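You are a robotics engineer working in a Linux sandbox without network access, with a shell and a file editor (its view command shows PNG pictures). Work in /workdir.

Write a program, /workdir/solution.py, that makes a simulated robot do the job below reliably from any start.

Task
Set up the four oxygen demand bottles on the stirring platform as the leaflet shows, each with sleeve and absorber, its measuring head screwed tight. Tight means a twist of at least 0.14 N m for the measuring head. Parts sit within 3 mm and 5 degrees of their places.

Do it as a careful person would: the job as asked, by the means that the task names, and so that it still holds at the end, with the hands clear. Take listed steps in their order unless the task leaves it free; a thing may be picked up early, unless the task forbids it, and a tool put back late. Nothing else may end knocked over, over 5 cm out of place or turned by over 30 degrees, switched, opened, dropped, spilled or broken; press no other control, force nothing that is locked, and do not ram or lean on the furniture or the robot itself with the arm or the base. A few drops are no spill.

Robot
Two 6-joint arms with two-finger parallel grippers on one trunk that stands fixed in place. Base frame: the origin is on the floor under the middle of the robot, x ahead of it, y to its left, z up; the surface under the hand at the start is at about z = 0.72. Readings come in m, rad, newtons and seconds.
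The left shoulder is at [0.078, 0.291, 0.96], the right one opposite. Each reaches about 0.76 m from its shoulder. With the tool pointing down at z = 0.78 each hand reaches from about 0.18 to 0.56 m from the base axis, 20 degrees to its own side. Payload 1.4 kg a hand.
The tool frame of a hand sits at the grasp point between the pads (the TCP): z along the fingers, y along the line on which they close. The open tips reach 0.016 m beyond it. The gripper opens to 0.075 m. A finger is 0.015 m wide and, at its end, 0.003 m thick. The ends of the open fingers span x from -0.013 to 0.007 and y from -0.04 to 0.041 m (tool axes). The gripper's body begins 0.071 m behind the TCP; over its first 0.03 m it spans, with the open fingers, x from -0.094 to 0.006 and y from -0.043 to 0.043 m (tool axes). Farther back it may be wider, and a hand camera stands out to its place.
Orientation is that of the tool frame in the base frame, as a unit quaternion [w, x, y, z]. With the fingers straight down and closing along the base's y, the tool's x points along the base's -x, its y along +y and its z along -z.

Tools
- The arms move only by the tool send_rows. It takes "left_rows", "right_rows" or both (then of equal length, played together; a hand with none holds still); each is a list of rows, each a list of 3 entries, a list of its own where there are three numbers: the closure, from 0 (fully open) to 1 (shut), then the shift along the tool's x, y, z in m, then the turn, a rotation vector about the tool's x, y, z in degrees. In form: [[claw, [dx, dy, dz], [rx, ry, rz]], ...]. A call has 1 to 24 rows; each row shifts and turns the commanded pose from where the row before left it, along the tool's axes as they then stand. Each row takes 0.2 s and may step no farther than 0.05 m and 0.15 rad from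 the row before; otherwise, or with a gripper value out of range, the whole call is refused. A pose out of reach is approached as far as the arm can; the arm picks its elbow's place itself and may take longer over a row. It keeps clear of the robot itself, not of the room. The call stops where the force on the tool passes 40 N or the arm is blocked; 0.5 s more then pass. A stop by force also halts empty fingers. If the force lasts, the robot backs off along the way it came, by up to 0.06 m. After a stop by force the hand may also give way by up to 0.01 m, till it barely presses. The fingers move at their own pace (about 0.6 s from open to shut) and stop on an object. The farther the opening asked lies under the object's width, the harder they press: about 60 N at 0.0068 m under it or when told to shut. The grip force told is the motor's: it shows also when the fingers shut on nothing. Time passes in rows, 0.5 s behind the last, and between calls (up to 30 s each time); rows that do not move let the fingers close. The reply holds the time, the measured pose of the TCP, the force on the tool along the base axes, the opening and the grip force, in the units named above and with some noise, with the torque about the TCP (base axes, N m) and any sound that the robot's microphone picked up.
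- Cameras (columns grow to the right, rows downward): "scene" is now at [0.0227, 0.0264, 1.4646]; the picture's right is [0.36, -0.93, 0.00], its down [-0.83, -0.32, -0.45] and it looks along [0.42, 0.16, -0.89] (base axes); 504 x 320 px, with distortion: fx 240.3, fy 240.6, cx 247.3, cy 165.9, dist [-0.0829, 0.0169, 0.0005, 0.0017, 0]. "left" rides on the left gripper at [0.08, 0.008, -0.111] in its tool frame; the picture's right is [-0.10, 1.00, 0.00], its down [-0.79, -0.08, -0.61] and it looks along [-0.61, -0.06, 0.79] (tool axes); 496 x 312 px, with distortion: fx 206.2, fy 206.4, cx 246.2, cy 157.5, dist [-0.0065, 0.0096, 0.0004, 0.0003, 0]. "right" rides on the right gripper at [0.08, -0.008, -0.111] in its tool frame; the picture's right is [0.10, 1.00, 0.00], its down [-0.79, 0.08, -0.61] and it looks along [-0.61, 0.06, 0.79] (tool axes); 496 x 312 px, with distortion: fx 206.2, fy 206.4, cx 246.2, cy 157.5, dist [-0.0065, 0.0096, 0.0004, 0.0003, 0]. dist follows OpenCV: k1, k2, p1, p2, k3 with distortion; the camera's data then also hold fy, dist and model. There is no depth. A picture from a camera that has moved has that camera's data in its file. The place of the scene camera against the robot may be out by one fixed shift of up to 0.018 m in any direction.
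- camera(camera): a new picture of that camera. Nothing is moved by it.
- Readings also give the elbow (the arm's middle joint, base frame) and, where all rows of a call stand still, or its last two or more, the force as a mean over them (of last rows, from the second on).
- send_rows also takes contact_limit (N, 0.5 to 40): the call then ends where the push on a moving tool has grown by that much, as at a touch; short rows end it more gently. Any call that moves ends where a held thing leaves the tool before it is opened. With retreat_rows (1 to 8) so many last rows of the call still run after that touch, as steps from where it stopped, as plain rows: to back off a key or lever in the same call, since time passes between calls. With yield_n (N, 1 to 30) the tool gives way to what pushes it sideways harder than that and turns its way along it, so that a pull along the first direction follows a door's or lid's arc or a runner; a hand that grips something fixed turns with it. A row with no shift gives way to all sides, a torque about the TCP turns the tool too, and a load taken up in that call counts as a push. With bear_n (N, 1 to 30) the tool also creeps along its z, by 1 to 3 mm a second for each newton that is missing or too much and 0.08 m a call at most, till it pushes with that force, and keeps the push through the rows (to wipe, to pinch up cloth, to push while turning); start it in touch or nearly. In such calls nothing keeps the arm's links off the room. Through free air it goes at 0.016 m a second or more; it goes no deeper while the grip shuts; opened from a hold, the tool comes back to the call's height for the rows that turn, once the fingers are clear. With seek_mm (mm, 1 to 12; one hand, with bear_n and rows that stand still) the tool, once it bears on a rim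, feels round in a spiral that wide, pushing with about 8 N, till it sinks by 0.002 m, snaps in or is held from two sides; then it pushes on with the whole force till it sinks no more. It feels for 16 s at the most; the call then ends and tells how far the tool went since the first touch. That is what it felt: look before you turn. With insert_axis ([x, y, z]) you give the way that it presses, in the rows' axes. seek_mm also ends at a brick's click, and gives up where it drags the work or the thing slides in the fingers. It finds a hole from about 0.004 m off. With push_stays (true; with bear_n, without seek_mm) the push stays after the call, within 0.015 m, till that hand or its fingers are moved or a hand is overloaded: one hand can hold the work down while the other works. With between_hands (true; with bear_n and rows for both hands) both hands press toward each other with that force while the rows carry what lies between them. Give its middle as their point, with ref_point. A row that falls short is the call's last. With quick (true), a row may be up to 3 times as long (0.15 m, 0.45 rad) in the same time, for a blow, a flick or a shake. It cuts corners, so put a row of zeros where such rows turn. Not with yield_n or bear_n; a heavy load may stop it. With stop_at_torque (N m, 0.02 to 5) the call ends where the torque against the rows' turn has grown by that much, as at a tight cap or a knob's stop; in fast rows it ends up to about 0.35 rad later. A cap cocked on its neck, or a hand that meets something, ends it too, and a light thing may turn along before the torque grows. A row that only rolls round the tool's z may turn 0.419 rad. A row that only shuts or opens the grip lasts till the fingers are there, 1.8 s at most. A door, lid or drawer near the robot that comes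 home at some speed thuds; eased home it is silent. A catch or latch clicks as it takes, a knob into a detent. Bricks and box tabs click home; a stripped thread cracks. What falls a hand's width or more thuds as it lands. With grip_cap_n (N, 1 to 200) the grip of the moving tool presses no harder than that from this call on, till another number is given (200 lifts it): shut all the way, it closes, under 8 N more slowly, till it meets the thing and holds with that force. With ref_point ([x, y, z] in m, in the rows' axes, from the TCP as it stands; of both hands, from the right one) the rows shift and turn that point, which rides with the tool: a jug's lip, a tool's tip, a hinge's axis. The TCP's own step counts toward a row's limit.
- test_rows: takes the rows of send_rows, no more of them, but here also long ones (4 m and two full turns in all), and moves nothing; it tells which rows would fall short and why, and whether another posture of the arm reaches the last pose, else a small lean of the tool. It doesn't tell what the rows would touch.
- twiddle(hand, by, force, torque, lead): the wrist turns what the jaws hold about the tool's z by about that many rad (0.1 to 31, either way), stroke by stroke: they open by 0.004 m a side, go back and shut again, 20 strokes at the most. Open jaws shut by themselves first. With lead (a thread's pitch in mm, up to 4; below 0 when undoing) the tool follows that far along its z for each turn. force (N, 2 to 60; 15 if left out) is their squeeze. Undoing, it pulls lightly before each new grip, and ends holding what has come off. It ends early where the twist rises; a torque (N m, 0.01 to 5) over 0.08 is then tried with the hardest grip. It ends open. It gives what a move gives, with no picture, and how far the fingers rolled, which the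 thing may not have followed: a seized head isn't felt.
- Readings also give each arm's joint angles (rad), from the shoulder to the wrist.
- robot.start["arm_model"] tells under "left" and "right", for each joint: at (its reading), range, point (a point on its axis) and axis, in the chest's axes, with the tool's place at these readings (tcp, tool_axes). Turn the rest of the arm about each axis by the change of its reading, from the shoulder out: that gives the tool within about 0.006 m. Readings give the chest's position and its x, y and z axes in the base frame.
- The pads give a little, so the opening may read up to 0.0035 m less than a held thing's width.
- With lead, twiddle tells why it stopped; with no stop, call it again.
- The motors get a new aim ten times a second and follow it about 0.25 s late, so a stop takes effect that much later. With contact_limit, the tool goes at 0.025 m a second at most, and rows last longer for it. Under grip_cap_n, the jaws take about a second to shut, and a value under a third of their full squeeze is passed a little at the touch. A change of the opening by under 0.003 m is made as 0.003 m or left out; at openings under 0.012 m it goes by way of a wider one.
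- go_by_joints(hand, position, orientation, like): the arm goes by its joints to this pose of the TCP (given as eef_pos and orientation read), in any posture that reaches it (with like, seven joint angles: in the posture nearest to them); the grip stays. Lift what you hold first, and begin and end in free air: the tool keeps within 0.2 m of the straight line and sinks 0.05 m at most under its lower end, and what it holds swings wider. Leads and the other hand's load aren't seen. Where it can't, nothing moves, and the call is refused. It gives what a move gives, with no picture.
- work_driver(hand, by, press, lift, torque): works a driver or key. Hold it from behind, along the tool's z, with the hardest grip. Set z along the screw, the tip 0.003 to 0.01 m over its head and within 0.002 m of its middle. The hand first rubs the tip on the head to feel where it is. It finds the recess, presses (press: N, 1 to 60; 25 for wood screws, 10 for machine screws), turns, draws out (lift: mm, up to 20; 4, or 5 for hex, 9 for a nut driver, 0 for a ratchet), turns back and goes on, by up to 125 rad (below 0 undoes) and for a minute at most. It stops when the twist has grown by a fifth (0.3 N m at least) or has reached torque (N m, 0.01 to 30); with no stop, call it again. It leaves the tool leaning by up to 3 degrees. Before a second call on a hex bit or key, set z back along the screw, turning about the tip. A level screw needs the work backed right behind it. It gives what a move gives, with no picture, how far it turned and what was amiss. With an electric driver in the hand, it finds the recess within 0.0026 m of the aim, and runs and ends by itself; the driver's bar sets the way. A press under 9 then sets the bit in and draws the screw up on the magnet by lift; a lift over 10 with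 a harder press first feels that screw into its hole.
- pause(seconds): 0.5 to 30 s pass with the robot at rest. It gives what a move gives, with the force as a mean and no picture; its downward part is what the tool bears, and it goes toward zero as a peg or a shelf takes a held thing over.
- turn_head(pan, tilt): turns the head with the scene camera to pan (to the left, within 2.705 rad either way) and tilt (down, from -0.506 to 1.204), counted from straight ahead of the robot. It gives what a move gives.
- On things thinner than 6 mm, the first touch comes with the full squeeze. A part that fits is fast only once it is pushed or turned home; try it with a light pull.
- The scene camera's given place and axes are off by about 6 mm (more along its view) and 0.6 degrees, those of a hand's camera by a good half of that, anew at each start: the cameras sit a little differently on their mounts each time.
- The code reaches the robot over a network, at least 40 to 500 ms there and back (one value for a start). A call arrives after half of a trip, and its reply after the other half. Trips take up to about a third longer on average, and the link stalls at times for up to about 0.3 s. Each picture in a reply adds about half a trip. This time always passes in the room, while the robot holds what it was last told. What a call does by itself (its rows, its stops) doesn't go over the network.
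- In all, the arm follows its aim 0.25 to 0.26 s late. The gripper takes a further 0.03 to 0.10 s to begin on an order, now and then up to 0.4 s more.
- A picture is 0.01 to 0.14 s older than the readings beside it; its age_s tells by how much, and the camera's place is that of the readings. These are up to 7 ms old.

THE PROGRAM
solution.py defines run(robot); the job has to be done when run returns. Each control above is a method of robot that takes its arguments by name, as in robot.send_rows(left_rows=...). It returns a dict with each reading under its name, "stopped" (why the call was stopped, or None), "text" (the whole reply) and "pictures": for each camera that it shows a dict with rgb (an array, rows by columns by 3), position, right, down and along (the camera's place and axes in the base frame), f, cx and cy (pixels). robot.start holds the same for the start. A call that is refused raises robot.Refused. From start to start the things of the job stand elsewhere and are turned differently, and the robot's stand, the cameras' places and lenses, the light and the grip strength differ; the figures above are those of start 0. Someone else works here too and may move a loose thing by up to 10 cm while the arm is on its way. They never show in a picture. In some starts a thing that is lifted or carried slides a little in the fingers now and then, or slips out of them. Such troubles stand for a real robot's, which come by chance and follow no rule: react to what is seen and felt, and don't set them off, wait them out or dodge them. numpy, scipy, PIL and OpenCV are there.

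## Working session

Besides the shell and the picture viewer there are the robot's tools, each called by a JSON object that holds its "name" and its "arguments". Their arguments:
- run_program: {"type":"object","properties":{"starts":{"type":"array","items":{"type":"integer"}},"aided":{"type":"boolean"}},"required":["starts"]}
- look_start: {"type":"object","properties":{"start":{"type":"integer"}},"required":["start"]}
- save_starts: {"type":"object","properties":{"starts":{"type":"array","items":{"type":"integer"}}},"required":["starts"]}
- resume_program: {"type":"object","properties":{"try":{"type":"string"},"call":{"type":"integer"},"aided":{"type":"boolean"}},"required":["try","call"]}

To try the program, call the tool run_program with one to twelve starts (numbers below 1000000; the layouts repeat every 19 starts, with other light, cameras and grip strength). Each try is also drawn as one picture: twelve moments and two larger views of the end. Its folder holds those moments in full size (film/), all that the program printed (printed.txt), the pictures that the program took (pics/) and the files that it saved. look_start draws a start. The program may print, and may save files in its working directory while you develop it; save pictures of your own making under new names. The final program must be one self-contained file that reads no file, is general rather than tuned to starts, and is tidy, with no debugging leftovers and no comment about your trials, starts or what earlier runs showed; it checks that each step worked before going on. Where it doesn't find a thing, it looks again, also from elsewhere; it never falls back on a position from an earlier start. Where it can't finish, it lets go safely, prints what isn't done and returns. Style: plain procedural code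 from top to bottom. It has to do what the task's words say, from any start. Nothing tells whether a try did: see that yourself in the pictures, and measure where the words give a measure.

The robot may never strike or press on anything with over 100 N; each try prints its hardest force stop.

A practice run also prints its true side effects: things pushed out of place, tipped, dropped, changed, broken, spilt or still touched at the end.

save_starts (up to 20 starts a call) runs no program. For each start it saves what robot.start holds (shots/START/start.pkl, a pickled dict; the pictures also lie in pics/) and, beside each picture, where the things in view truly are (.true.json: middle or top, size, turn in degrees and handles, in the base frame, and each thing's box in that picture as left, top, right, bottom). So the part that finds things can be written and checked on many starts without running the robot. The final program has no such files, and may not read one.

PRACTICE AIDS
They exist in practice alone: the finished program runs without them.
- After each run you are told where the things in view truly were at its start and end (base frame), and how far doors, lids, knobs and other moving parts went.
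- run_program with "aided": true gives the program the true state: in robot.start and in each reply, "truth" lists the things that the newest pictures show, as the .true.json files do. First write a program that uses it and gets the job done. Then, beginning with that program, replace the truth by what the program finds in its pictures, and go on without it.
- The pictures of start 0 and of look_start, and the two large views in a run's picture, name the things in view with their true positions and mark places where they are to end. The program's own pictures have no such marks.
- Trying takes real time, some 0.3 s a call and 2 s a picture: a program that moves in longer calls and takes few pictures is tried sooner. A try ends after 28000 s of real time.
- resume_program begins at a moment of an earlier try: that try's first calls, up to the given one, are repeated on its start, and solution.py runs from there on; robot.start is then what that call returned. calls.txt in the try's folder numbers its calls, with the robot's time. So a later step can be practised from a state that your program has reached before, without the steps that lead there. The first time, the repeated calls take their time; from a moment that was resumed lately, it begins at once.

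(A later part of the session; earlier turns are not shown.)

```bash
cd /workdir && wc -l src/*.py && ls runs | tail -30 && cat mk.sh && cat e18.py && cat src/h_run.py
```

```text
  204 src/a_head.py
  140 src/b_belief.py
  577 src/c_vision.py
  183 src/d_motion.py
  219 src/e_plan.py
   88 src/f_survey.py
  358 src/g_handle.py
   26 src/h_run.py
 1795 total
028_start2004
028_start2005
028_start2006
028_start2007
029_start1995
029_start2002
029_start2005
029_start2006
030_start2008
030_start2009
030_start2010
030_start2011
030_start2012
030_start2013
030_start2016
030_start2017
030_start2019
030_start2022
031_start2016
032_start2016
033_start2016
034_start2002
034_start2008
034_start2012
034_start2013
034_start2016
034_start2019
034_start2020
034_start2021
034_start2024
cd /workdir; cat src/*.py dev.py e18.py $1 > solution.py


def true_of(t):
    c = [x for x in DEV['truth'] or [] if t['kind'] in x['name'].replace('oxygen demand ', '')]
    if not c:
        return None
    p = foot(t) + UP * HEIGHT[t['kind']] / 2
    x = min(c, key=lambda x: np.linalg.norm(x['centre'] - p))
    return x if np.linalg.norm(x['centre'] - p) < 0.05 else None


def mm(v):
    return (np.array(v) * 1e3).round(1).tolist()


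def lined(r, hand, place, azimuth, cameras, support, aside):
    t = held(hand)
    a, b = true_of(t), support and (true_of(support) if support['kind'] != 'ring' else None)
    x = belief['mean'][t['at']]
    say('line_up', r, tag(t), 'err', mm(foot(t) - place()), 'in hand', mm(x[:3]), np.degrees(x[3:]).round(1), 'open', arms[hand]['opening'],
        *(['TRUE', mm(np.array(a['centre'][:2]) - b['centre'][:2]) if b else '', 'dz', mm(a['foot_top_z'][0] - foot(t)[2]), 'tilt', a['tilt']] if a else []))


def sat(r, t, s, cameras):
    height = FIT[t['kind']]['rest']
    a = true_of(t)
    say('seated', r, tag(t), mm(foot(t) - foot(s) - UP * height), np.degrees(belief['mean'][t['at'][3:]]).round(1), *(['TRUE', a['foot_top_z'][0], a['tilt']] if a else []))


def swung(r, hand, head, *a):
    h, b = true_of(head), true_of(head['on'])
    say('regrip', r, 'slack', mm(slack_of(head)), *(['TRUE', h['foot_top_z'][0], 'yaw', (h['yaw'] - b['yaw']) % 360, b['yaw'], 'tilt', h['tilt'], b['tilt']] if h and b else []))


def before(name, note):
    inner = globals()[name]

    def outer(*a, **k):
        note(*a, **k)
        return inner(*a, **k)
    globals()[name] = outer


def mark():
    DEV.setdefault('marks', {})[len(DEV['log'])] = pickle.dumps(state())


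spy('line_up', lined)
spy('seated', sat)
spy('regrip', swung)
spy('lower', lambda r, hand, place, az, slack: say('lower', r, mm(foot(held(hand)) - place)))
spy('take', lambda r, part, hand, *a: say('take', r, tag(part), 'open', arms[hand]['opening'], arms[hand]['squeeze']))
spy('close_in', lambda r, hand, kind, t, pose, hover: say('close_in', r, hand, t and tag(t[0]), mm(hand_frame(hand)[0] - pose()[0])))
spy('travel', lambda r, hand, p, a: r or say('TRAVEL FAILED', hand, p, hand_frame(hand)[0]))
spy('plan_strokes', lambda r, head: say('strokes', r and (r[0], np.degrees([r[1][0], *r[2:4]]).round())))
spy('plan_tightening', lambda r, head: say('tightening', r and (r[0], r[1][2], np.degrees([r[1][0], *r[2:4], *r[4]]).round())))
spy('turn', lambda r, hand, head, grip, start, end, *a: end < start and say('turn', hand[0], round(np.degrees(end)), round(np.degrees(azimuth_and_tilt(hand_frame(hand)[1])[0]), 1), 'T', arms[hand]['twist'], arms[OTHER[hand]]['twist'], 'Fz', DEV['log'][-1][2][hand + '_ft_force'][2]))
spy('screw_on', lambda r, head: say('SCREWED', r, tag(head), mm(slack_of(head))))
before('carry_out', lambda part, support, c: say('CARRY', tag(part), foot(part), support and tag(support), c['hand'], np.degrees([c['tilt'], c['take'], c['give']]).round(), round(c['cost'], 1)))
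before('recover', lambda part, hand: (say('RECOVER', tag(part)), print('recover', tag(part), len(DEV['log']), end='; ')))
before('fill', lambda kind: mark())
before('screw_on', lambda head: mark())
before('let_go', lambda hand, support: say('let_go', arms[hand]['opening'], arms[hand]['squeeze']))


def too_many(part, hand):
    DEV['recoveries'] = DEV.get('recoveries', 0) + 1
    if DEV['recoveries'] > DEV.get('most', 5):
        raise SystemError('gave up')


before('recover', too_many)

spy('inspect', lambda r, t: say('inspect', r, tag(t)))
before('search', lambda views: len(DEV['log']) > 10 and print('search', missing(), len(DEV['log']), end='; '))
# ---------------------------------------------------------------- the job

def run(robot):
    wake_up(robot)
    if not survey():
        print('Nothing done; not found:', ', '.join(missing()))
        return
    for part in [thing for thing in things if thing['kind'] in ('sleeve', 'head') and shut_in(thing)]:
        end = platform()[0] + UP * (0.09 if part['kind'] == 'sleeve' else 0.119)
        carry = plan_detour(part, overview(), end, with_bottles_in)
        if np.isfinite(carry['cost']):
            carry_out(part, None, carry)
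    for kind in FIT:
        for _ in range(12):
            review()
            if not vacant(kind) or not loose(kind):
                break
            fill(kind)
            for head in every('head'):
                if head['on'] and 'tight' not in head:
                    head['tight'] = screw_on(head)
        if vacant(kind):
            print('Not done:', kind)
            break
    overview()
    print([head.get('tight') for head in every('head')])
```

```bash
cd /workdir && cat src/a_head.py src/g_handle.py
```

```text
"""Set up four oxygen demand bottles on the stirring platform.

The parts are found in the pictures by colour and outline. One Kalman filter holds their places
together with the errors of the arms and cameras, and every picture refines it. Following the
leaflet, the bottles go into the rings, the sleeves into the necks and the absorbers into the
sleeves; then each head is run down its thread and tightened while the other hand holds the bottle.
"""
import itertools

import cv2
import numpy as np
from scipy.linalg import block_diag
from scipy.spatial.transform import Rotation

UP = np.array([0.0, 0.0, 1.0])
TABLE = 0.72
SIDE = {'left': 1.0, 'right': -1.0}
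OTHER = {'left': 'right', 'right': 'left'}

# Every part is round. Profiles are (radius, height) in mm, from the foot up the outside.
PROFILE = {kind: np.array(points) / 1000 for kind, points in {
    'ring': [[29, 0], [35.1, 0], [35.1, 14], [30.7, 14], [29, 0]],
    'head': [[0, 0], [22.4, 0], [23.65, 1], [23.65, 17], [25.85, 17.1], [25.9, 49.8], [23, 54],
             [0, 54]],
    'sleeve': [[0, 0], [6.9, 0], [9.7, 4.5], [9.7, 34.1], [15.1, 34.1], [15.1, 37], [10.9, 37],
               [10.9, 46], [7.8, 46], [6.5, 45], [6.5, 4], [0, 4]],
    'bottle': [[0, 0], [24.6, 0], [26.8, 1.9], [26.8, 82.4], [24.2, 91], [19.3, 99], [14.7, 104.5],
               [14.9, 112.5], [15.5, 113], [15.5, 122], [14.7, 125], [11.5, 125], [11.5, 100],
               [0, 100]],
    'absorber': [[0, 0], [5.93, 0], [5.93, 49.5], [5.5, 50], [0, 50]],
}.items()}
CREASES = {'ring': [1, 2, 3], 'head': [4], 'sleeve': [8], 'bottle': [11], 'absorber': []}
STRIPES = {'absorber': np.arange(0.008, 0.033, 0.004)}
SOFTNESS = {'ring': 0.0002, 'head': 0.0002, 'sleeve': 0.0002, 'bottle': 0.0005, 'absorber': 0.0001}
RADIUS = {kind: profile[:, 0].max() for kind, profile in PROFILE.items()}
HEIGHT = {kind: profile[:, 1].max() for kind, profile in PROFILE.items()}
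LEVEL = {'ring': TABLE + 0.028, 'head': TABLE, 'sleeve': TABLE, 'bottle': TABLE,
         'absorber': TABLE + 0.007}

# How a part is held: the closure before the grip, the squeeze, the least opening in the grip, its
# weight, how far above the grip the hand is clear of it, and how far the grip's height may be out.
GRIP = {kind: dict(zip(('claw', 'squeeze', 'least', 'weight', 'hover', 'leeway'), values))
        for kind, values in {'bottle': (0.0, 60, 0.04, 2.5, 0.08, 0.004),
                             'sleeve': (0.3, 3, 0.008, 0.0, 0.045, 0.0015),
                             'absorber': (0.5, 10, 0.006, 0.0, 0.035, 0.0012),
                             'head': (0.0, 60, 0.04, 0.6, 0.05, 0.0025)}.items()}

# What a part goes onto; the height of its foot over that thing's foot when it is clear of it, at
# its rim, to be let go and at rest; and how far from the middle it may be lowered.
FIT = {kind: dict(zip(('on', 'clear', 'rim', 'let go', 'rest', 'aside'), values)) for kind, values in {
    'bottle': ('ring', 0.014, 0.014, -0.002, 0.0, 0.0013),
    'sleeve': ('bottle', 0.125, 0.125, 0.099, 0.091, 0.0012),
    'absorber': ('sleeve', 0.046, 0.046, 0.011, 0.004, 0.0007),
    'head': ('bottle', 0.145, 0.128, 0.116, 0.119, 0.001)}.items()}
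SCREWED_HEIGHT, THREAD_TURN, THREAD_LEAD = 0.111, 4 * np.pi, 0.004 / (2 * np.pi)

# The arms, in joint angles from the shoulder to the wrist.
LOWEST = np.array([-1.7, -1.4, 0.48, -1.47, 0.25, -1.95])
HIGHEST = np.array([2.0, 1.9, 2.85, 1.47, 2.9, 1.95])
STIFFNESS = np.array([80.0, 80.0, 80.0, 10.0, 10.0, 10.0])
FRICTION = np.radians([0.2, 0.55, 0.27, 0.2, 0.2, 0.2])
PLAY = np.radians([0.17, 0.08, 0.08, 0.12, 0.12, 0.12])
FULL_OPENING = 0.075

# A finger's outline as its camera sees it: x, distance outward from the pad, z (tool axes).
FINGER = np.array([[6.7, 18.4, -39.3], [6.7, 11.4, -22.3], [6.7, 7, -11.4], [6.7, 2.46, 14.9],
                   [6.7, 0, 15.6], [-4.1, 0, 16.7], [-17.9, 0, 1.7], [-44.5, 0, -40.3]]) / 1000

# Balls that cover the hand: x, y, z, radius. Those of a finger count y from its pad.
FINGER_BALLS = np.array([
    [1, 1.5, 13, 3], [3, 3, 2, 4], [-9, 3, 2, 4], [2, 5, -11, 6], [-17, 5, -11, 6], [0, 8, -24, 8],
    [-24, 7, -24, 8], [-4, 11, -39, 11], [-20, 11, -39, 11], [-34, 11, -39, 11], [-6, 12, -56, 13],
    [-28, 12, -56, 13], [-50, 12, -58, 13], [-76, 12, -62, 12]]) / 1000
PALM_BALLS = np.array(
    [[x, y, -76, 13] for x in (-5, -31, -57, -83) for y in (-32, 0, 32)]
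    + [[-44, 0, z, 31] for z in (-105, -135, -166, -190)]
    + [[-82, 0, -92, 18], [-90, 0, -166, 36], [-108, 0, -166, 34], [83, 0, -117, 17]]
    + [[x, 0, -120, 8] for x in (5, 25, 45, 62)]) / 1000

# Obstacles are upright rounded boxes: x, y, heading, half length, half width, rounding, top.
CHEST = [0.0, 0.0, 0.0, 0.155, 0.43, 0.0, 0.86]
BODY = [[0.0, 0.0, 0.0, 0.155, 0.43, 0.015, 0.875], [0.0, 0.0, 0.0, 0.0, 0.0, 0.07, 1.5],
        [0.06, 0.3, 0.0, 0.0, 0.0, 0.075, 1.02], [0.06, -0.3, 0.0, 0.0, 0.0, 0.075, 1.02]]

job = {}
belief = {}
arms = {}
things = []


# ---------------------------------------------------------------- geometry

def rotation(vector):
    return cv2.Rodrigues(np.array(vector, float))[0]


def unit(vectors):
    return vectors / (np.linalg.norm(vectors, axis=-1, keepdims=True) + 1e-12)


def ramp(value, zero, one):
    return np.clip((value - zero) / (one - zero), 0, 1).astype(np.float32)


def heading(angle):
    return np.stack([np.cos(angle), np.sin(angle), np.zeros_like(angle)], -1)


def bearing(start, end):
    return np.arctan2(end[..., 1] - start[..., 1], end[..., 0] - start[..., 0])


def distance(a, b):
    return np.hypot(a[..., 0] - b[..., 0], a[..., 1] - b[..., 1])


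def shoulder(hand):
    return np.array([0.06, 0.3 * SIDE[hand], 0.96])


def tool(azimuth, tilt):
    """Tool axes with a level closing line; the fingers lean from straight down toward azimuth."""
    azimuth, tilt = np.broadcast_arrays(azimuth, tilt)
    out, cos, sin = heading(azimuth), np.cos(tilt)[..., None], np.sin(tilt)[..., None]
    return np.stack([-out * cos - UP * sin, np.cross(UP, out), out * sin - UP * cos], -1)


def azimuth_and_tilt(axes):
    azimuth = np.arctan2(-axes[0, 1], axes[1, 1])
    return azimuth, np.arctan2(axes[:, 2] @ heading(azimuth), -axes[2, 2])


def forward(hand, q):
    """The TCP, the tool axes and the Jacobian at these joint angles."""
    side = SIDE[hand]
    steps = [(0, 0, 0), (0.02, 0, 0), (0, 0, 0.264), (0.245, 0, 0.06), (0.074, 0, 0), (0, 0, 0)]
    hinges = np.array([(0, 0, -side), (0, 1, 0), (0, 1, 0), (0, 1, 0), (0, 0, side), (-side, 0, 0)])
    point, axes, pivots, spins = shoulder(hand), np.eye(3), [], []
    for step, hinge, angle in zip(steps, hinges, q - np.radians([0, 0, 90, 0, 90, 0])):
        point = point + axes @ step
        pivots.append(point)
        spins.append(axes @ hinge)
        axes = axes @ rotation(hinge * angle)
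    axes = axes @ rotation([0, np.pi / 2, 0])
    point = point + axes @ [0.044, 0, 0.1663]
    return point, axes, np.hstack([np.cross(spins, point - np.array(pivots)), spins]).T


def inverse(hand, point, axes):
    """Joint angles with the elbow up, for one pose or arrays of poses; a far pose is drawn in."""
    wrist = point - 0.1663 * axes[..., 2] - 0.044 * axes[..., 0] - shoulder(hand)
    swing = np.arctan2(wrist[..., 1], wrist[..., 0])
    out, across = heading(swing), heading(swing + np.pi / 2)
    x, z = [((axes[..., k] * out).sum(-1), (axes[..., k] * across).sum(-1), axes[..., 2, k])
            for k in (0, 2)]
    pitch = np.arctan2(z[0], z[2]) % (2 * np.pi) - np.pi / 2
    yaw, cos, sin = np.arcsin(np.clip(z[1], -1, 1)), np.cos(pitch), np.sin(pitch)
    roll = np.arctan2(np.cos(yaw) * x[1] + np.sin(yaw) * (sin * x[2] - cos * x[0]),
                      -sin * x[0] - cos * x[2])
    reach = np.hypot(wrist[..., 0], wrist[..., 1]) - 0.02 - 0.074 * cos
    rise = wrist[..., 2] + 0.074 * sin
    upper, fore, crank = 0.264, np.hypot(0.245, 0.06), np.arctan2(0.06, 0.245)
    bend = np.arccos(np.clip((reach ** 2 + rise ** 2 - upper ** 2 - fore ** 2) / (2 * upper * fore),
                             -1, np.cos(LOWEST[2] - crank)))
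    lift = np.arctan2(reach, rise) - np.arctan2(fore * np.sin(bend), upper + fore * np.cos(bend))
    elbow = bend + crank
    return np.stack([-SIDE[hand] * swing, lift, elbow, pitch - lift - elbow + np.pi / 2,
                     np.pi / 2 + SIDE[hand] * yaw, -SIDE[hand] * roll], -1)


def arm_balls(hand, point, axes, opening):
    """Centres and radii of the balls of the fingers, then of the palm, then of the forearm."""
    finger = FINGER_BALLS + [0, opening / 2, 0, 0]
    local = np.vstack([finger, finger * [1, -1, 1, 1], PALM_BALLS])
    q = inverse(hand, point, axes)
    out, lift, fore = heading(-SIDE[hand] * q[..., 0]), q[..., 1:2], q[..., 1:2] + q[..., 2:3]
    elbow = shoulder(hand) + out * (0.02 + 0.264 * np.sin(lift)) + UP * 0.264 * np.cos(lift)
    root = elbow + 0.06 * (UP * np.sin(fore) - out * np.cos(fore))
    along = out * np.sin(fore) + UP * np.cos(fore)
    forearm = np.stack([elbow] + [root + along * d for d in (0.06, 0.12, 0.18, 0.245)], -2)
    centres = point[..., None, :] + local[:, :3] @ np.swapaxes(axes, -1, -2)
    return np.concatenate([centres, forearm], -2), np.r_[local[:, 3], .06, .045, .04, .04, .045]


def box_gap(centres, radii, boxes):
    """The least distance of each set of balls from the boxes."""
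    x, y, angle, length, width, rounding, top = np.reshape(boxes, (-1, 7)).T
    dx, dy = centres[..., 0:1] - x, centres[..., 1:2] - y
    along = np.abs(dx * np.cos(angle) + dy * np.sin(angle)) - length
    across = np.abs(dy * np.cos(angle) - dx * np.sin(angle)) - width
    aside = np.hypot(np.maximum(along, 0), np.maximum(across, 0)) - rounding
    above = centres[..., 2:3] - top
    gap = np.hypot(np.maximum(aside, 0), np.maximum(above, 0))
    gap += np.minimum(np.maximum(aside, above), 0)
    return (gap.min(-1, initial=1.0) - radii).min(-1)


def ball_gap(centres, radii, other_centres, other_radii):
    """The least distance of each set of balls from one other set."""
    squares = ((centres ** 2).sum(-1)[..., None] + (other_centres ** 2).sum(-1)
               - 2 * centres @ other_centres.T)
    return (np.sqrt(np.maximum(squares, 0)) - radii[:, None] - other_radii).min((-1, -2))


# ---------------------------------------------------------------- taking and placing

def attach(thing, hand):
    """From now on count a gripped thing from the hand; the pads have centred it between them."""
    (point, axes, hand_slopes), (place, _, slopes) = hand_frame(hand), thing_frame(thing)
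    out = unit(np.cross(axes[:, 1], UP))
    frame = np.column_stack([out, axes[:, 1], np.cross(out, axes[:, 1])])
    slopes = frame.T @ (slopes - carried(hand_slopes, place - point))[:3] * [[1], [0], [1]]
    restate(thing['at'], np.r_[(place - point) @ frame * [1, 0, 1], 0, 0],
            [0.0007, 0.0003, 0.0005, 0.008, 0.015], np.eye(5, 3) @ slopes)
    arms[hand].update(grip=axes.T @ frame, load=GRIP[thing['kind']]['weight'])
    thing.update(hand=hand, on=None)


def detach(thing, support):
    """A thing that is let go should rest on its support or, without one, where it was held."""
    place, _, slopes = thing_frame(support or thing)
    fit = FIT[thing['kind']]
    level = place[2] + fit['rest'] if support else LEVEL[thing['kind']]
    restate(thing['at'], [place[0], place[1], level, 0, 0], [fit['aside']] * 2 + [0.004, 0.02, 0.02],
            np.eye(5, 2) @ slopes[:2])
    thing['hand'] = None


def stand(thing, support):
    """Note that a thing is known to rest upright on this support, or else on the bench."""
    place, _, slopes = thing_frame(support or thing)
    level = place[2] + FIT[thing['kind']]['rest'] if support else LEVEL[thing['kind']]
    restate(thing['at'][2:], [level, 0, 0], [0.0004, 0.006, 0.006],
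            slopes[2:5] * [[bool(support)], [0], [0]])
    thing['on'] = support


def holding(hand, kind):
    return GRIP[kind]['least'] < arms[hand]['opening'] < 2 * RADIUS[kind] + 0.006


def close_in(hand, kind, marks, pose, hover):
    """Bring the open fingers down to a pose, looking as they go; False if the marks given don't show."""
    if not travel(hand, pose()[0] + UP * hover, pose()[1]):
        return False
    if not shown(marks, [hand]) and marks and not shown(marks, [hand]):
        marks[0]['missed'] += 3
        return False
    settle(hand, pose()[0] + UP * hover, pose()[1], aside=0.002, above=0.004)
    line(hand, *pose())
    leeway = GRIP[kind]['leeway']
    if settle(hand, *pose(), aside=0.0012, above=leeway + 0.001):
        look(hand)
        if settle(hand, *pose(), (0, 0, 0.008), 0.0008, leeway):
            return True
    lift(hand, hover)
    return False


def take(part, hand, azimuth, tilt):
    """Grip a part and lift it clear; False, with the hand empty and clear, if that didn't work."""
    kind, grip = part['kind'], GRIP[part['kind']]
    park(OTHER[hand])
    set_claw(hand, grip['claw'], grip_cap_n=grip['squeeze'])
    if not close_in(hand, kind, [part], lambda: grip_pose(kind, foot(part), azimuth, tilt), grip['hover']):
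        return False
    set_claw(hand, 1.0)
    if not holding(hand, kind):
        set_claw(hand, grip['claw'])
        lift(hand, grip['hover'])
        return False
    attach(part, hand)
    lift(hand, 0.045, 0.008)
    return holding(hand, kind)


def upright_over(hand, place, azimuth):
    """The hand's pose that stands the held part at this place, and the lever to the part's foot."""
    (point, axes, _), (spot, frame, _) = hand_frame(hand), thing_frame(held(hand))
    lever, up = (spot - point) @ axes, frame[:, 2] @ axes
    axes = tool(azimuth, np.arctan2(-up[0], -up[2]))
    return place - axes @ lever, axes, lever


def watch(hand, spot):
    """Bring the other hand's camera to see a spot from the side; return the cameras that see it."""
    other = OTHER[hand]
    pose = viewpoint(other, spot, camera_frame({'camera': hand})[0])
    if not pose:
        return [hand, 'scene']
    set_claw(other, 0.0)
    travel(other, *pose)
    return [hand, other]


def line_up(hand, place, azimuth, cameras, support, aside):
    """Trim till the cameras show the held part at its place; False if they don't show the two."""
    part = held(hand)
    for _ in range(5):
        settle(hand, *upright_over(hand, place(), azimuth), aside=0.7 * aside, above=0.0015)
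        unsettle(part, 0.15)
        views = [look(camera) for camera in cameras]
        if not all(any(shows(view, thing) for view in views) for thing in (part, support) if thing):
            return False
        error = place() - foot(part)
        if np.hypot(*error[:2]) < aside and abs(error[2]) < 0.0025:
            break
    return np.hypot(*error[:2]) < 2.5 * aside


def lower(hand, place, azimuth, slack):
    """Lower the held part's foot to a place; False if it is held up by more than the slack."""
    part = held(hand)
    line(hand, *upright_over(hand, place, azimuth)[:2], 0.004)
    for _ in range(2):
        if foot(part)[2] - place[2] > slack:
            work_down(hand, 0.006)
    return foot(part)[2] - place[2] < slack


def insert(hand, support, azimuth, cameras):
    """Lower the held part into or onto its support, trying again where it lands on the rim."""
    part = held(hand)
    fit = FIT[part['kind']]

    def at(height):
        return lambda: foot(support) + UP * height

    def deepest():
        point, axes, _ = hand_frame(hand)
        tips = point[2] + (FINGER[4:7] @ axes[2]).min()
        return max(fit['let go'], fit['rim'] + 0.0025 + foot(part)[2] - tips)

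    for _ in range(4):
        if not holding(hand, part['kind']):
            return False
        unsettle(part, 0.7)
        if (line_up(hand, at(fit['clear'] + 0.012), azimuth, cameras, support, 0.002)
                and line_up(hand, at(fit['rim'] + 0.004), azimuth, cameras, support, fit['aside'])
                and lower(hand, at(fit['rim'] - 0.009)(), azimuth, 0.005)
                and lower(hand, at(deepest())(), azimuth, 0.004)):
            return True
        lift(hand, at(fit['clear'] + 0.012)()[2] - foot(part)[2], 0.006)
        unsettle(part, 1.5)
        unsettle(support, 0.7)
    return False


def let_go(hand, support):
    """Take the weight off the hand, open it and lift it clear of the part."""
    part = held(hand)
    arms[hand]['load'] = 0.0
    lift(hand, 0.0)
    detach(part, support)
    set_claw(hand, GRIP[part['kind']]['claw'])
    lift(hand, GRIP[part['kind']]['hover'], 0.008)


def close_up(hand, thing):
    """Look at a thing from near by, from above if it is white and small; whether it shows."""
    park(OTHER[hand])
    pose = viewpoint(hand, foot(thing) + UP * 0.7 * HEIGHT[thing['kind']],
                     steepness=0.7 if thing['kind'] == 'absorber' else 0.15)
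    return bool(pose) and travel(hand, *pose) and shown([thing], [hand])


def inspect(thing):
    """Look at a thing with one hand's camera after the other; whether one of them shows it."""
    return any(close_up(hand, thing) for hand in sorted(SIDE, key=lambda hand: distance(shoulder(hand), foot(thing))))


def seated(part, support, cameras):
    """Whether some camera shows a part upright in the middle of its support, at the right height."""
    for hand in (None, 'left', 'right'):
        detach(part, support)
        seen = close_up(hand, part) if hand else shown([part], cameras)
        place, axes, _ = thing_frame(part)
        if (seen and distance(place, foot(support)) < 0.0045 and axes[2, 2] > np.cos(0.08)
                and abs(place[2] - foot(support)[2] - FIT[part['kind']]['rest']) < 0.0035):
            stand(part, support)
            return True
    part['missed'] += 3
    return False


def put_on(hand, support, azimuth):
    """Carry the held part to its support, put it in or on, and see that it sits right."""
    part = held(hand)
    fit = FIT[part['kind']]
    travel(hand, *upright_over(hand, foot(support) + UP * (fit['clear'] + 0.02), azimuth)[:2])
    if not holding(hand, part['kind']):
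        return False
    cameras = watch(hand, foot(support) + UP * (fit['rim'] + 0.005))
    if not insert(hand, support, azimuth, cameras) and holding(hand, part['kind']):
        return False
    let_go(hand, support)
    return seated(part, support, cameras)


def put_down(hand, spot, azimuth):
    """Stand the held part at a free spot."""
    part = held(hand)
    park(OTHER[hand])
    travel(hand, *upright_over(hand, spot + UP * 0.05, azimuth)[:2])
    cameras = watch(hand, spot + UP * 0.04)
    if not holding(hand, part['kind']):
        return False
    unsettle(part, 0.7)
    above = 0.027 if part['kind'] == 'absorber' else 0.012
    line_up(hand, lambda: spot + UP * above, azimuth, cameras, None, 0.001)
    lower(hand, spot - UP * 0.002, azimuth, 0.004)
    let_go(hand, None)
    return shown([part], cameras)


def carry_out(part, support, carry):
    """Take a part and put it on a support or, without one, on the bench."""
    hand, kind, home = carry['hand'], part['kind'], foot(part).copy()
    if not take(part, hand, carry['take'], carry['tilt']):
        job['failed'][kind].append((home, hand, carry['tilt'], carry['take']))
    elif put_on(hand, support, carry['give']) if support else put_down(hand, carry['end'], carry['give']):
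        return True
    else:
        job['failed'][kind].append((carry['end'], hand, carry['tilt'], carry['give']))
    if part['hand'] and holding(hand, kind) and home[2] < TABLE + 0.015:
        put_down(hand, home, carry['take'])
    recover(part, hand)
    return False


def recover(part, hand):
    """After a failed step, get the hand empty and clear."""
    if part['hand']:
        arms[hand]['load'] = 0.0
        forget(part)
        set_claw(hand, GRIP[part['kind']]['claw'])
        lift(hand, 0.04)


def review():
    """Strike off what is no longer at its place and look for it; False if something stays lost."""
    for thing in [thing for thing in things if thing['missed'] >= 3 and not thing['on']]:
        if not inspect(thing):
            forget(thing)
    return not missing() or search([overview()])


def fill(kind):
    """Bring a part of this kind to the next support that waits for one."""
    part, support, carry = next_carry(kind)
    if not carry['direct']:
        carry = plan_detour(part, overview(), carry['end'], obstacles)
    return np.isfinite(carry['cost']) and carry_out(part, support if carry.get('direct') else None, carry)


# ---------------------------------------------------------------- screwing

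def turn(hand, head, grip, start, end, press=0.0, lead=0.0):
    """Swing the hand about the head's axis from one azimuth to another."""
    azimuths = np.linspace(start, end, int(abs(end - start) / 0.07) + 3)[1:]
    points, axes = turning_pose(head, azimuths, *grip)
    return follow(hand, joints_for(hand, points + np.outer(azimuths - start, UP * lead), axes), press)


def shaken(head):
    """Note that a head and its bottle may have shifted together, and that the head may have sunk."""
    bottle = head['on']
    loosen(bottle['at'], [0.001, 0.001, 0, 0.005, 0.005])
    place, axes, slopes = thing_frame(bottle)
    lever = axes[:, 2] * (foot(head)[2] - place[2])
    restate(head['at'], np.r_[place + lever, belief['mean'][bottle['at'][3:]]],
            [0.0004, 0.0004, 0.0008, 0.005, 0.005], carried(slopes, lever)[:5])


def regrip(hand, head, grip, start, end):
    """Open, swing back, look at the head and grip it anew."""
    set_claw(hand, 0.15)
    turn(hand, head, grip, end, start)
    settle(hand, *turning_pose(head, start, *grip), aside=0.0012)
    shaken(head)
    look(hand)
    settle(hand, *turning_pose(head, start, *grip), aside=0.001)


def slack_of(head):
    """How far a head stands above the end of its thread."""
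    return foot(head)[2] - foot(head['on'])[2] - SCREWED_HEIGHT


def run_down(head, total, press):
    """Turn a head with one hand, pressing on it so that its bottle stands fast in the ring."""
    plan = plan_strokes(head)
    if not plan:
        return False
    hand, grip, start, end = plan
    park(OTHER[hand])
    set_claw(hand, 0.1, grip_cap_n=60)
    if not close_in(hand, 'head', [head], lambda: turning_pose(head, start, *grip), 0.05):
        return False
    for strokes_left in reversed(range(int(np.ceil(total / (start - end))))):
        set_claw(hand, 1.0)
        give = forward(hand, arms[hand]['q'])[2][2] ** 2 @ (1 / STIFFNESS)
        force = min(press, 0.075 / give)
        lift(hand, 0.0, press=force)
        lead = THREAD_LEAD * (slack_of(head) > 0)
        turn(hand, head, grip, start, end, force, lead)
        belief['mean'][head['at'][2]] -= lead * (start - end)
        line(hand, *turning_pose(head, end, *grip))
        if strokes_left:
            regrip(hand, head, grip, start, end)
    set_claw(hand, 0.1)
    lift(hand, 0.05, 0.008)
    shaken(head)
    look(hand)
    return force


def tighten(head, plan):
    """Hold the bottle with one hand and turn the head with the other till both feel it stop."""
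    hand, grip, start, end, hold = plan
    holder, bottle, tight = OTHER[hand], head['on'], False
    park(hand)
    set_claw(holder, 0.08, grip_cap_n=60)
    if not close_in(holder, 'bottle', [bottle, head], lambda: holding_pose(bottle, *hold), 0.11):
        return False
    set_claw(holder, 1.0)
    set_claw(hand, 0.15, grip_cap_n=60)
    if holding(holder, 'bottle') and close_in(hand, 'head', [], lambda: turning_pose(head, start, *grip), 0.035):
        for _ in range(36):
            set_claw(hand, 1.0)
            azimuth = start
            while azimuth > end + 0.01 and not tight and holding(hand, 'head'):
                turn(hand, head, grip, azimuth, azimuth - 0.06)
                azimuth -= 0.06
                tight = arms[hand]['twist'] - arms[holder]['twist'] > 1.3
            turn(hand, head, grip, azimuth, azimuth + 0.05)
            if tight or not holding(hand, 'head'):
                break
            regrip(hand, head, grip, start, azimuth + 0.05)
        set_claw(hand, 0.15)
        lift(hand, 0.035, 0.008)
    park(hand)
    set_claw(holder, 0.08)
    lift(holder, 0.11, 0.01)
    return tight


def screw_on(head):
    """Run a head down its thread and make it tight; True once that has been felt and seen."""
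    total = THREAD_TURN + 0.8
    for _ in range(3):
        if run_down(head, total, 7.0):
            plan = plan_tightening(head)
            tight = tighten(head, plan) if plan else run_down(head, 2.5, 26.0) > 18
            shaken(head)
            loosen(head['at'][2], 0.003)
            if inspect(head) and tight and slack_of(head) < 0.0025:
                return True
        total = max(slack_of(head), 0) / THREAD_LEAD + 0.8
    return False
```

```bash
cd /workdir && cat src/b_belief.py src/d_motion.py
```

```text
# ---------------------------------------------------------------- what the robot believes

def new_unknowns(mean, sigma):
    """Add numbers to the filter and return where they sit in it."""
    at = len(belief['mean']) + np.arange(len(mean))
    belief['mean'] = np.r_[belief['mean'], mean]
    belief['cov'] = block_diag(belief['cov'], np.diag(np.square(sigma)))
    return at


def loosen(at, sigma):
    belief['cov'][at, at] += np.square(sigma)


def restate(at, mean, sigma, slopes=None):
    """Replace some numbers; they follow the other unknowns by their slopes, give or take sigma."""
    slopes = np.zeros((len(at), len(belief['mean']))) if slopes is None else slopes
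    link = slopes @ belief['cov']
    belief['mean'][at] = mean
    belief['cov'][at, :], belief['cov'][:, at] = link, link.T
    belief['cov'][np.ix_(at, at)] = link @ slopes.T + np.diag(np.square(sigma))


def begin_belief():
    """An arm's errors are 6 joint offsets, 6 that change as it moves, and shifts of tool and base."""
    belief.update(mean=np.zeros(0), cov=np.zeros((0, 0)))
    belief['scene'] = new_unknowns(np.zeros(6), [0.008] * 3 + [0.01] * 3)
    for hand in SIDE:
        sigma = np.r_[np.radians([0.5, 0.5, 0.5, 3, 3, 3]), PLAY, [0.003] * 3, 0.005, 0.005, 0.003]
        arms[hand] = {'at': new_unknowns(np.zeros(18), sigma), 'claw': 0.0, 'load': 0.0,
                      'borne': 0.0, 'bias': np.zeros(6), 'parked': False}


def take_readings(reply):
    """Store the arms' readings; the farther an arm has moved, the less is known of its play."""
    for hand, arm in arms.items():
        q = np.delete(reply[hand + '_joint angles'], 2)
        point, _, jacobian = forward(hand, q)
        lever = jacobian[:3]
        q += lever.T @ np.linalg.solve(lever @ lever.T + 0.01 * np.eye(3),
                                       reply[hand + '_eef_pos'] - point)
        moved = np.maximum(np.abs(q - arm.get('q', q)) - 0.001, 0)
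        kept = np.exp(-moved.sum() - moved / [0.01, 0.3, 0.3, 0.3, 0.3, 0.3])
        at = arm['at'][6:12]
        belief['mean'][at] *= kept
        belief['cov'][at, :] *= kept[:, None]
        belief['cov'][:, at] *= kept
        loosen(at, PLAY * np.sqrt(1 - kept ** 2))
        arm.update(q=q, opening=reply[hand + '_opening'], squeeze=reply[hand + '_grasp_force'],
                   twist=reply[hand + '_wrist_torque'][2])


def sag(hand, q, weight):
    """By how much the joints' aim must lead for the hand to carry this weight."""
    return forward(hand, q)[2][2] * weight / STIFFNESS if weight else np.zeros(6)


def joint_errors(hand):
    """True joint angles less those read, with the bending under the load."""
    arm = arms[hand]
    errors = belief['mean'][arm['at']]
    return errors[:6] + errors[6:12] - 0.18 * sag(hand, arm['q'], arm['borne'])


def true_pose(hand, q):
    """The true TCP, tool axes and Jacobian at these readings."""
    point, axes, jacobian = forward(hand, q + joint_errors(hand))
    errors = belief['mean'][arms[hand]['at']]
    return point + axes @ errors[12:15] + errors[15:], axes, jacobian


def hand_frame(hand):
    """The true TCP and tool axes, and how they shift and turn with each unknown of the filter."""
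    point, axes, jacobian = true_pose(hand, arms[hand]['q'])
    slopes = np.zeros((6, len(belief['mean'])))
    slopes[:, arms[hand]['at']] = np.hstack([jacobian, jacobian, np.eye(6, 3) @ axes, np.eye(6, 3)])
    return point, axes, slopes


def joints_for(hand, point, axes):
    """The readings at which the hand truly has this pose."""
    errors = belief['mean'][arms[hand]['at']]
    return inverse(hand, point - axes @ errors[12:15] - errors[15:], axes) - joint_errors(hand)


def joint_margin(hand, point, axes):
    """How far the joints stay from their limits at a pose; zero or less if it is out of reach."""
    q = joints_for(hand, point, axes)
    q[..., 2] += min(joint_errors(hand)[2], 0)
    return np.minimum(q - LOWEST, HIGHEST - q).min(-1)


def carried(slopes, lever):
    """The slopes of a frame, taken at a point that rides with it."""
    return np.vstack([slopes[:3] + np.cross(slopes[3:].T, lever).T, slopes[3:]])


def thing_frame(thing):
    """A thing's foot, its axes and their slopes; a held thing's numbers count from the hand."""
    x = belief['mean'][thing['at']]
    if thing['hand']:
        point, axes, slopes = hand_frame(thing['hand'])
        axes = axes @ arms[thing['hand']]['grip']
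    else:
        point, axes, slopes = np.zeros(3), np.eye(3), np.zeros((6, len(belief['mean'])))
    slopes = carried(slopes, axes @ x[:3])
    slopes[:3, thing['at'][:3]] = axes
    slopes[3:, thing['at'][3:]] = axes[:, :2]
    return point + axes @ x[:3], axes @ rotation([x[3], x[4], 0]), slopes


def looseness(thing):
    """The covariance by which a thing may shift: on its base, or sliding and pitching in the grip."""
    if not thing['hand']:
        return np.diag([0.003, 0.003, 0.0005, 0, 0]) ** 2
    x, _, z = belief['mean'][thing['at'][:3]]
    pitch = 0.04 * np.array([z, 0, -x, 0, 1])
    return np.diag([0.0015, 0.0002, 0.002, 0.003, 0]) ** 2 + np.outer(pitch, pitch)


def unsettle(thing, share=1.0):
    belief['cov'][np.ix_(thing['at'], thing['at'])] += share ** 2 * looseness(thing)


def foot(thing):
    return thing_frame(thing)[0] if thing['hand'] else belief['mean'][thing['at'][:3]]


def every(kind):
    return [thing for thing in things if thing['kind'] == kind]


def loose(kind):
    return [thing for thing in every(kind) if not thing['on'] and not thing['hand']]


def held(hand):
    return next((thing for thing in things if thing['hand'] == hand), None)


# ---------------------------------------------------------------- moving

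def play(hand, aims, **options):
    """Send the hand through these aims for its joints; False if it didn't get through."""
    arm = arms[hand]
    path, rows = [arm['aim']], []
    for aim in np.clip(aims, LOWEST - 0.05, HIGHEST + 0.05):
        move = forward(hand, aim)[2] @ (aim - path[-1])
        count = max(np.linalg.norm(move[:3]) / 0.04, np.linalg.norm(move[3:]) / 0.13,
                    np.abs(aim - path[-1]).max() / 0.12)
        path += list(np.linspace(path[-1], aim, int(count) + 2)[1:])
    poses = [forward(hand, aim)[:2] for aim in path]
    for (start, axes), (end, end_axes) in zip(poses, poses[1:]):
        turn = Rotation.from_matrix(axes.T @ end_axes).as_rotvec(degrees=True)
        rows.append([float(arm['claw']), ((end - start) @ axes).tolist(), turn.tolist()])
    for first in range(0, len(rows), 24):
        reply = job['robot'].send_rows(**{hand + '_rows': rows[first:first + 24]}, **options)
        take_readings(reply)
        arm.update(aim=path[:first + 25][-1], parked=False)
        if reply['stopped']:
            arm['aim'] = arm['q'].copy()
            take_readings(job['robot'].pause(seconds=1.0))
            return False
    return True


def spare_lead(hand):
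    """By how much the aim leads the joints, beyond what the sag takes."""
    arm = arms[hand]
    return arm['aim'] - arm['q'] - sag(hand, arm['q'], arm['borne'])


def follow(hand, goals, press=0.0):
    """Lead the joints through these angles: each aim runs ahead by the friction and by the sag."""
    arm = arms[hand]
    last, aims = arm['q'], []
    lead = np.clip(spare_lead(hand) - arm['bias'], -FRICTION, FRICTION)
    weights = np.linspace(arm['borne'], arm['load'] - press, min(len(goals), 3) + 1)
    for i, goal in enumerate(goals):
        lead = np.clip(lead + (goal - last) * FRICTION / 0.002, -FRICTION, FRICTION)
        aims.append(goal + lead + arm['bias'] + sag(hand, goal, weights[:i + 2][-1]))
        last = goal
    arm['borne'] = weights[-1]
    return play(hand, aims)


def line(hand, point, axes, step=0.012, press=0.0):
    start, start_axes, _ = hand_frame(hand)
    turn = Rotation.from_matrix(start_axes.T @ axes).as_rotvec()
    count = max(np.linalg.norm(point - start) / step, np.linalg.norm(turn) / 0.08)
    shares = np.linspace(0, 1, int(count) + 3)[1:, None]
    turned = start_axes @ Rotation.from_rotvec(shares * turn).as_matrix()
    return follow(hand, joints_for(hand, start + shares * (point - start), turned), press)


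def lift(hand, rise, step=0.012, press=0.0):
    point, axes, _ = hand_frame(hand)
    return line(hand, point + UP * rise, axes, step, press)


def work_down(hand, drop):
    """Sink the aim as a whole while it circles, which frees the joints and what sits on a rim."""
    point, axes, _ = hand_frame(hand)
    shares = np.r_[np.linspace(0.1, 1, 10), 1]
    circle = heading(12 * shares) * 0.003 * np.sin(np.pi * shares)[:, None]
    steps = joints_for(hand, point - np.outer(drop * shares, UP), axes) - joints_for(hand, point, axes)
    steps[:, 3:5] += circle[:, :2] / 0.2
    return play(hand, arms[hand]['aim'] + steps)


def settle(hand, point, axes, lever=(0, 0, 0), aside=0.0007, above=0.002):
    """Trim the hand, by the wrist where that will do, till the lever's end is where it belongs."""
    arm = arms[hand]
    for _ in range(10):
        now, now_axes, _ = hand_frame(hand)
        error = point + axes @ lever - now - now_axes @ lever
        if np.hypot(*error[:2]) < aside and abs(error[2]) < above or np.abs(error).max() > 0.025:
            break
        whole = joints_for(hand, point, axes) - arm['q']
        slopes = carried(forward(hand, arm['q'])[2], now_axes @ lever)
        step = np.r_[0, 0, 0, np.linalg.solve(slopes[:2, 3:5], error[:2]), 0]
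        if abs(error[2] - slopes[2] @ step) > above or np.abs(step - whole)[3:].max() > 0.02:
            step = whole * (np.abs(whole) > [0.002, 0.002, 0.002, 0, 0, 0])
        lead = np.clip(spare_lead(hand) - arm['bias'], -FRICTION, FRICTION)
        change = 0.8 * (step + FRICTION * np.sign(step) - lead) * (np.abs(step) > 0.0012)
        if not change.any():
            break
        play(hand, [arm['aim'] + change / 2, arm['aim'] + change])
    lead = spare_lead(hand)
    arm['bias'] = np.clip(lead - np.clip(lead, -FRICTION, FRICTION), -0.02, 0.02)
    return np.linalg.norm(error) < 0.004 + above


def set_claw(hand, closure, **options):
    arms[hand]['claw'] = closure
    play(hand, [arms[hand]['aim']], **options)


def gap_of(closure):
    return FULL_OPENING * (1 - closure)


def cargo_balls(hand):
    """Balls that cover what the hand holds, in the tool frame."""
    thing = held(hand)
    if not thing:
        return np.zeros((0, 3)), np.zeros(0)
    (point, axes, _), (place, frame, _) = hand_frame(hand), thing_frame(thing)
    radius, height = RADIUS[thing['kind']], HEIGHT[thing['kind']]
    centres = place + np.outer(np.linspace(0.5 * radius, height - 0.5 * radius, 5), frame[:, 2])
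    return (centres - point) @ axes, np.full(5, 1.12 * radius)


def swept_balls(hand, points, axes):
    centres, radii = arm_balls(hand, points, axes, arms[hand]['opening'])
    cargo, sizes = cargo_balls(hand)
    cargo = points[..., None, :] + cargo @ np.swapaxes(axes, -1, -2)
    return np.concatenate([centres, cargo], -2), np.r_[radii, sizes]


def balls_now(hand):
    return swept_balls(hand, *hand_frame(hand)[:2])


def to_polar(hand, point, axes):
    """Reach, swing and height about the shoulder, the tool's turn from the swing, and its tilt."""
    azimuth, tilt = azimuth_and_tilt(axes)
    swing = bearing(shoulder(hand), point)
    return np.array([distance(shoulder(hand), point), swing, point[2],
                     (azimuth - swing + np.pi) % (2 * np.pi) - np.pi, tilt])


def from_polar(hand, polar):
    reach, swing, height, turn, tilt = np.moveaxis(np.asarray(polar, float), -1, 0)
    points = shoulder(hand) * [1, 1, 0] + heading(swing) * reach[..., None] + UP * height[..., None]
    return points, tool(swing + turn, tilt)


def route(hand, corners):
    """Joint angles along these polar corners, and by how much they miss the clearance wanted."""
    path = [corners[0]]
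    for corner in corners[1:]:
        count = np.abs((corner - path[-1]) / [0.03, 0.075, 0.025, 0.1, 0.07]).max()
        path += list(np.linspace(path[-1], corner, int(np.ceil(count)) + 1)[1:])
    joints = np.clip(joints_for(hand, *from_polar(hand, path + path[-1:])), LOWEST, HIGHEST)
    poses = [true_pose(hand, q)[:2] for q in joints]
    centres, radii = swept_balls(hand, *[np.array(part) for part in zip(*poses)])
    clutter = TABLE + (0.115 if len(loose('bottle')) else 0.05)
    gaps = np.stack([box_gap(centres, radii, obstacles()),
                     ball_gap(centres, radii, *balls_now(OTHER[hand])) - 0.015,
                     (centres[..., 2] - radii).min(-1) - clutter], 1)
    wanted = 0.025
    for end in (0, -1):
        away = distance(centres[:, 0], centres[end, 0])[:, None]
        wanted = np.minimum(wanted, gaps[end] - 0.002 + np.maximum(away - 0.01, 0) * [0.3, 0.3, 1.5])
    return joints[1:], np.maximum(wanted - gaps, 0).max(0) @ [1, 1, 0.2]


def travel(hand, point, axes):
    """Rise, cross over and come down to a pose, along the lowest way that is clear."""
    start, end = to_polar(hand, *hand_frame(hand)[:2]), to_polar(hand, point, axes)
    lowest, best = min(start[2], end[2]), (None, np.inf)
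    for extra, inner in itertools.product(np.arange(0, 1.12 - lowest, 0.025), (1.0, 0.3)):
        up, down = start.copy(), end.copy()
        up[2], down[2] = max(start[2], lowest + extra), max(end[2], lowest + extra)
        drawn_in = [np.r_[min(inner, up[0], down[0]), corner[1], max(up[2], down[2]), corner[3:]]
                    for corner in (up, down) if inner < 1]
        joints, lack = route(hand, [start, up, *drawn_in, down, end])
        if lack < best[1] - 0.001:
            best = joints, lack
        if best[1] <= 0.001:
            break
    arms[hand]['bias'] = arms[hand]['bias'] * 0.5
    return follow(hand, best[0]) and np.linalg.norm(hand_frame(hand)[0] - point) < 0.03


def park(hand):
    """Bring a hand beside the robot, out of the other hand's way and out of the scene picture."""
    if not arms[hand]['parked']:
        travel(hand, *from_polar(hand, [0.24, 1.4 * SIDE[hand], 1.03, 0, 0.15]))
        arms[hand]['parked'] = True
```

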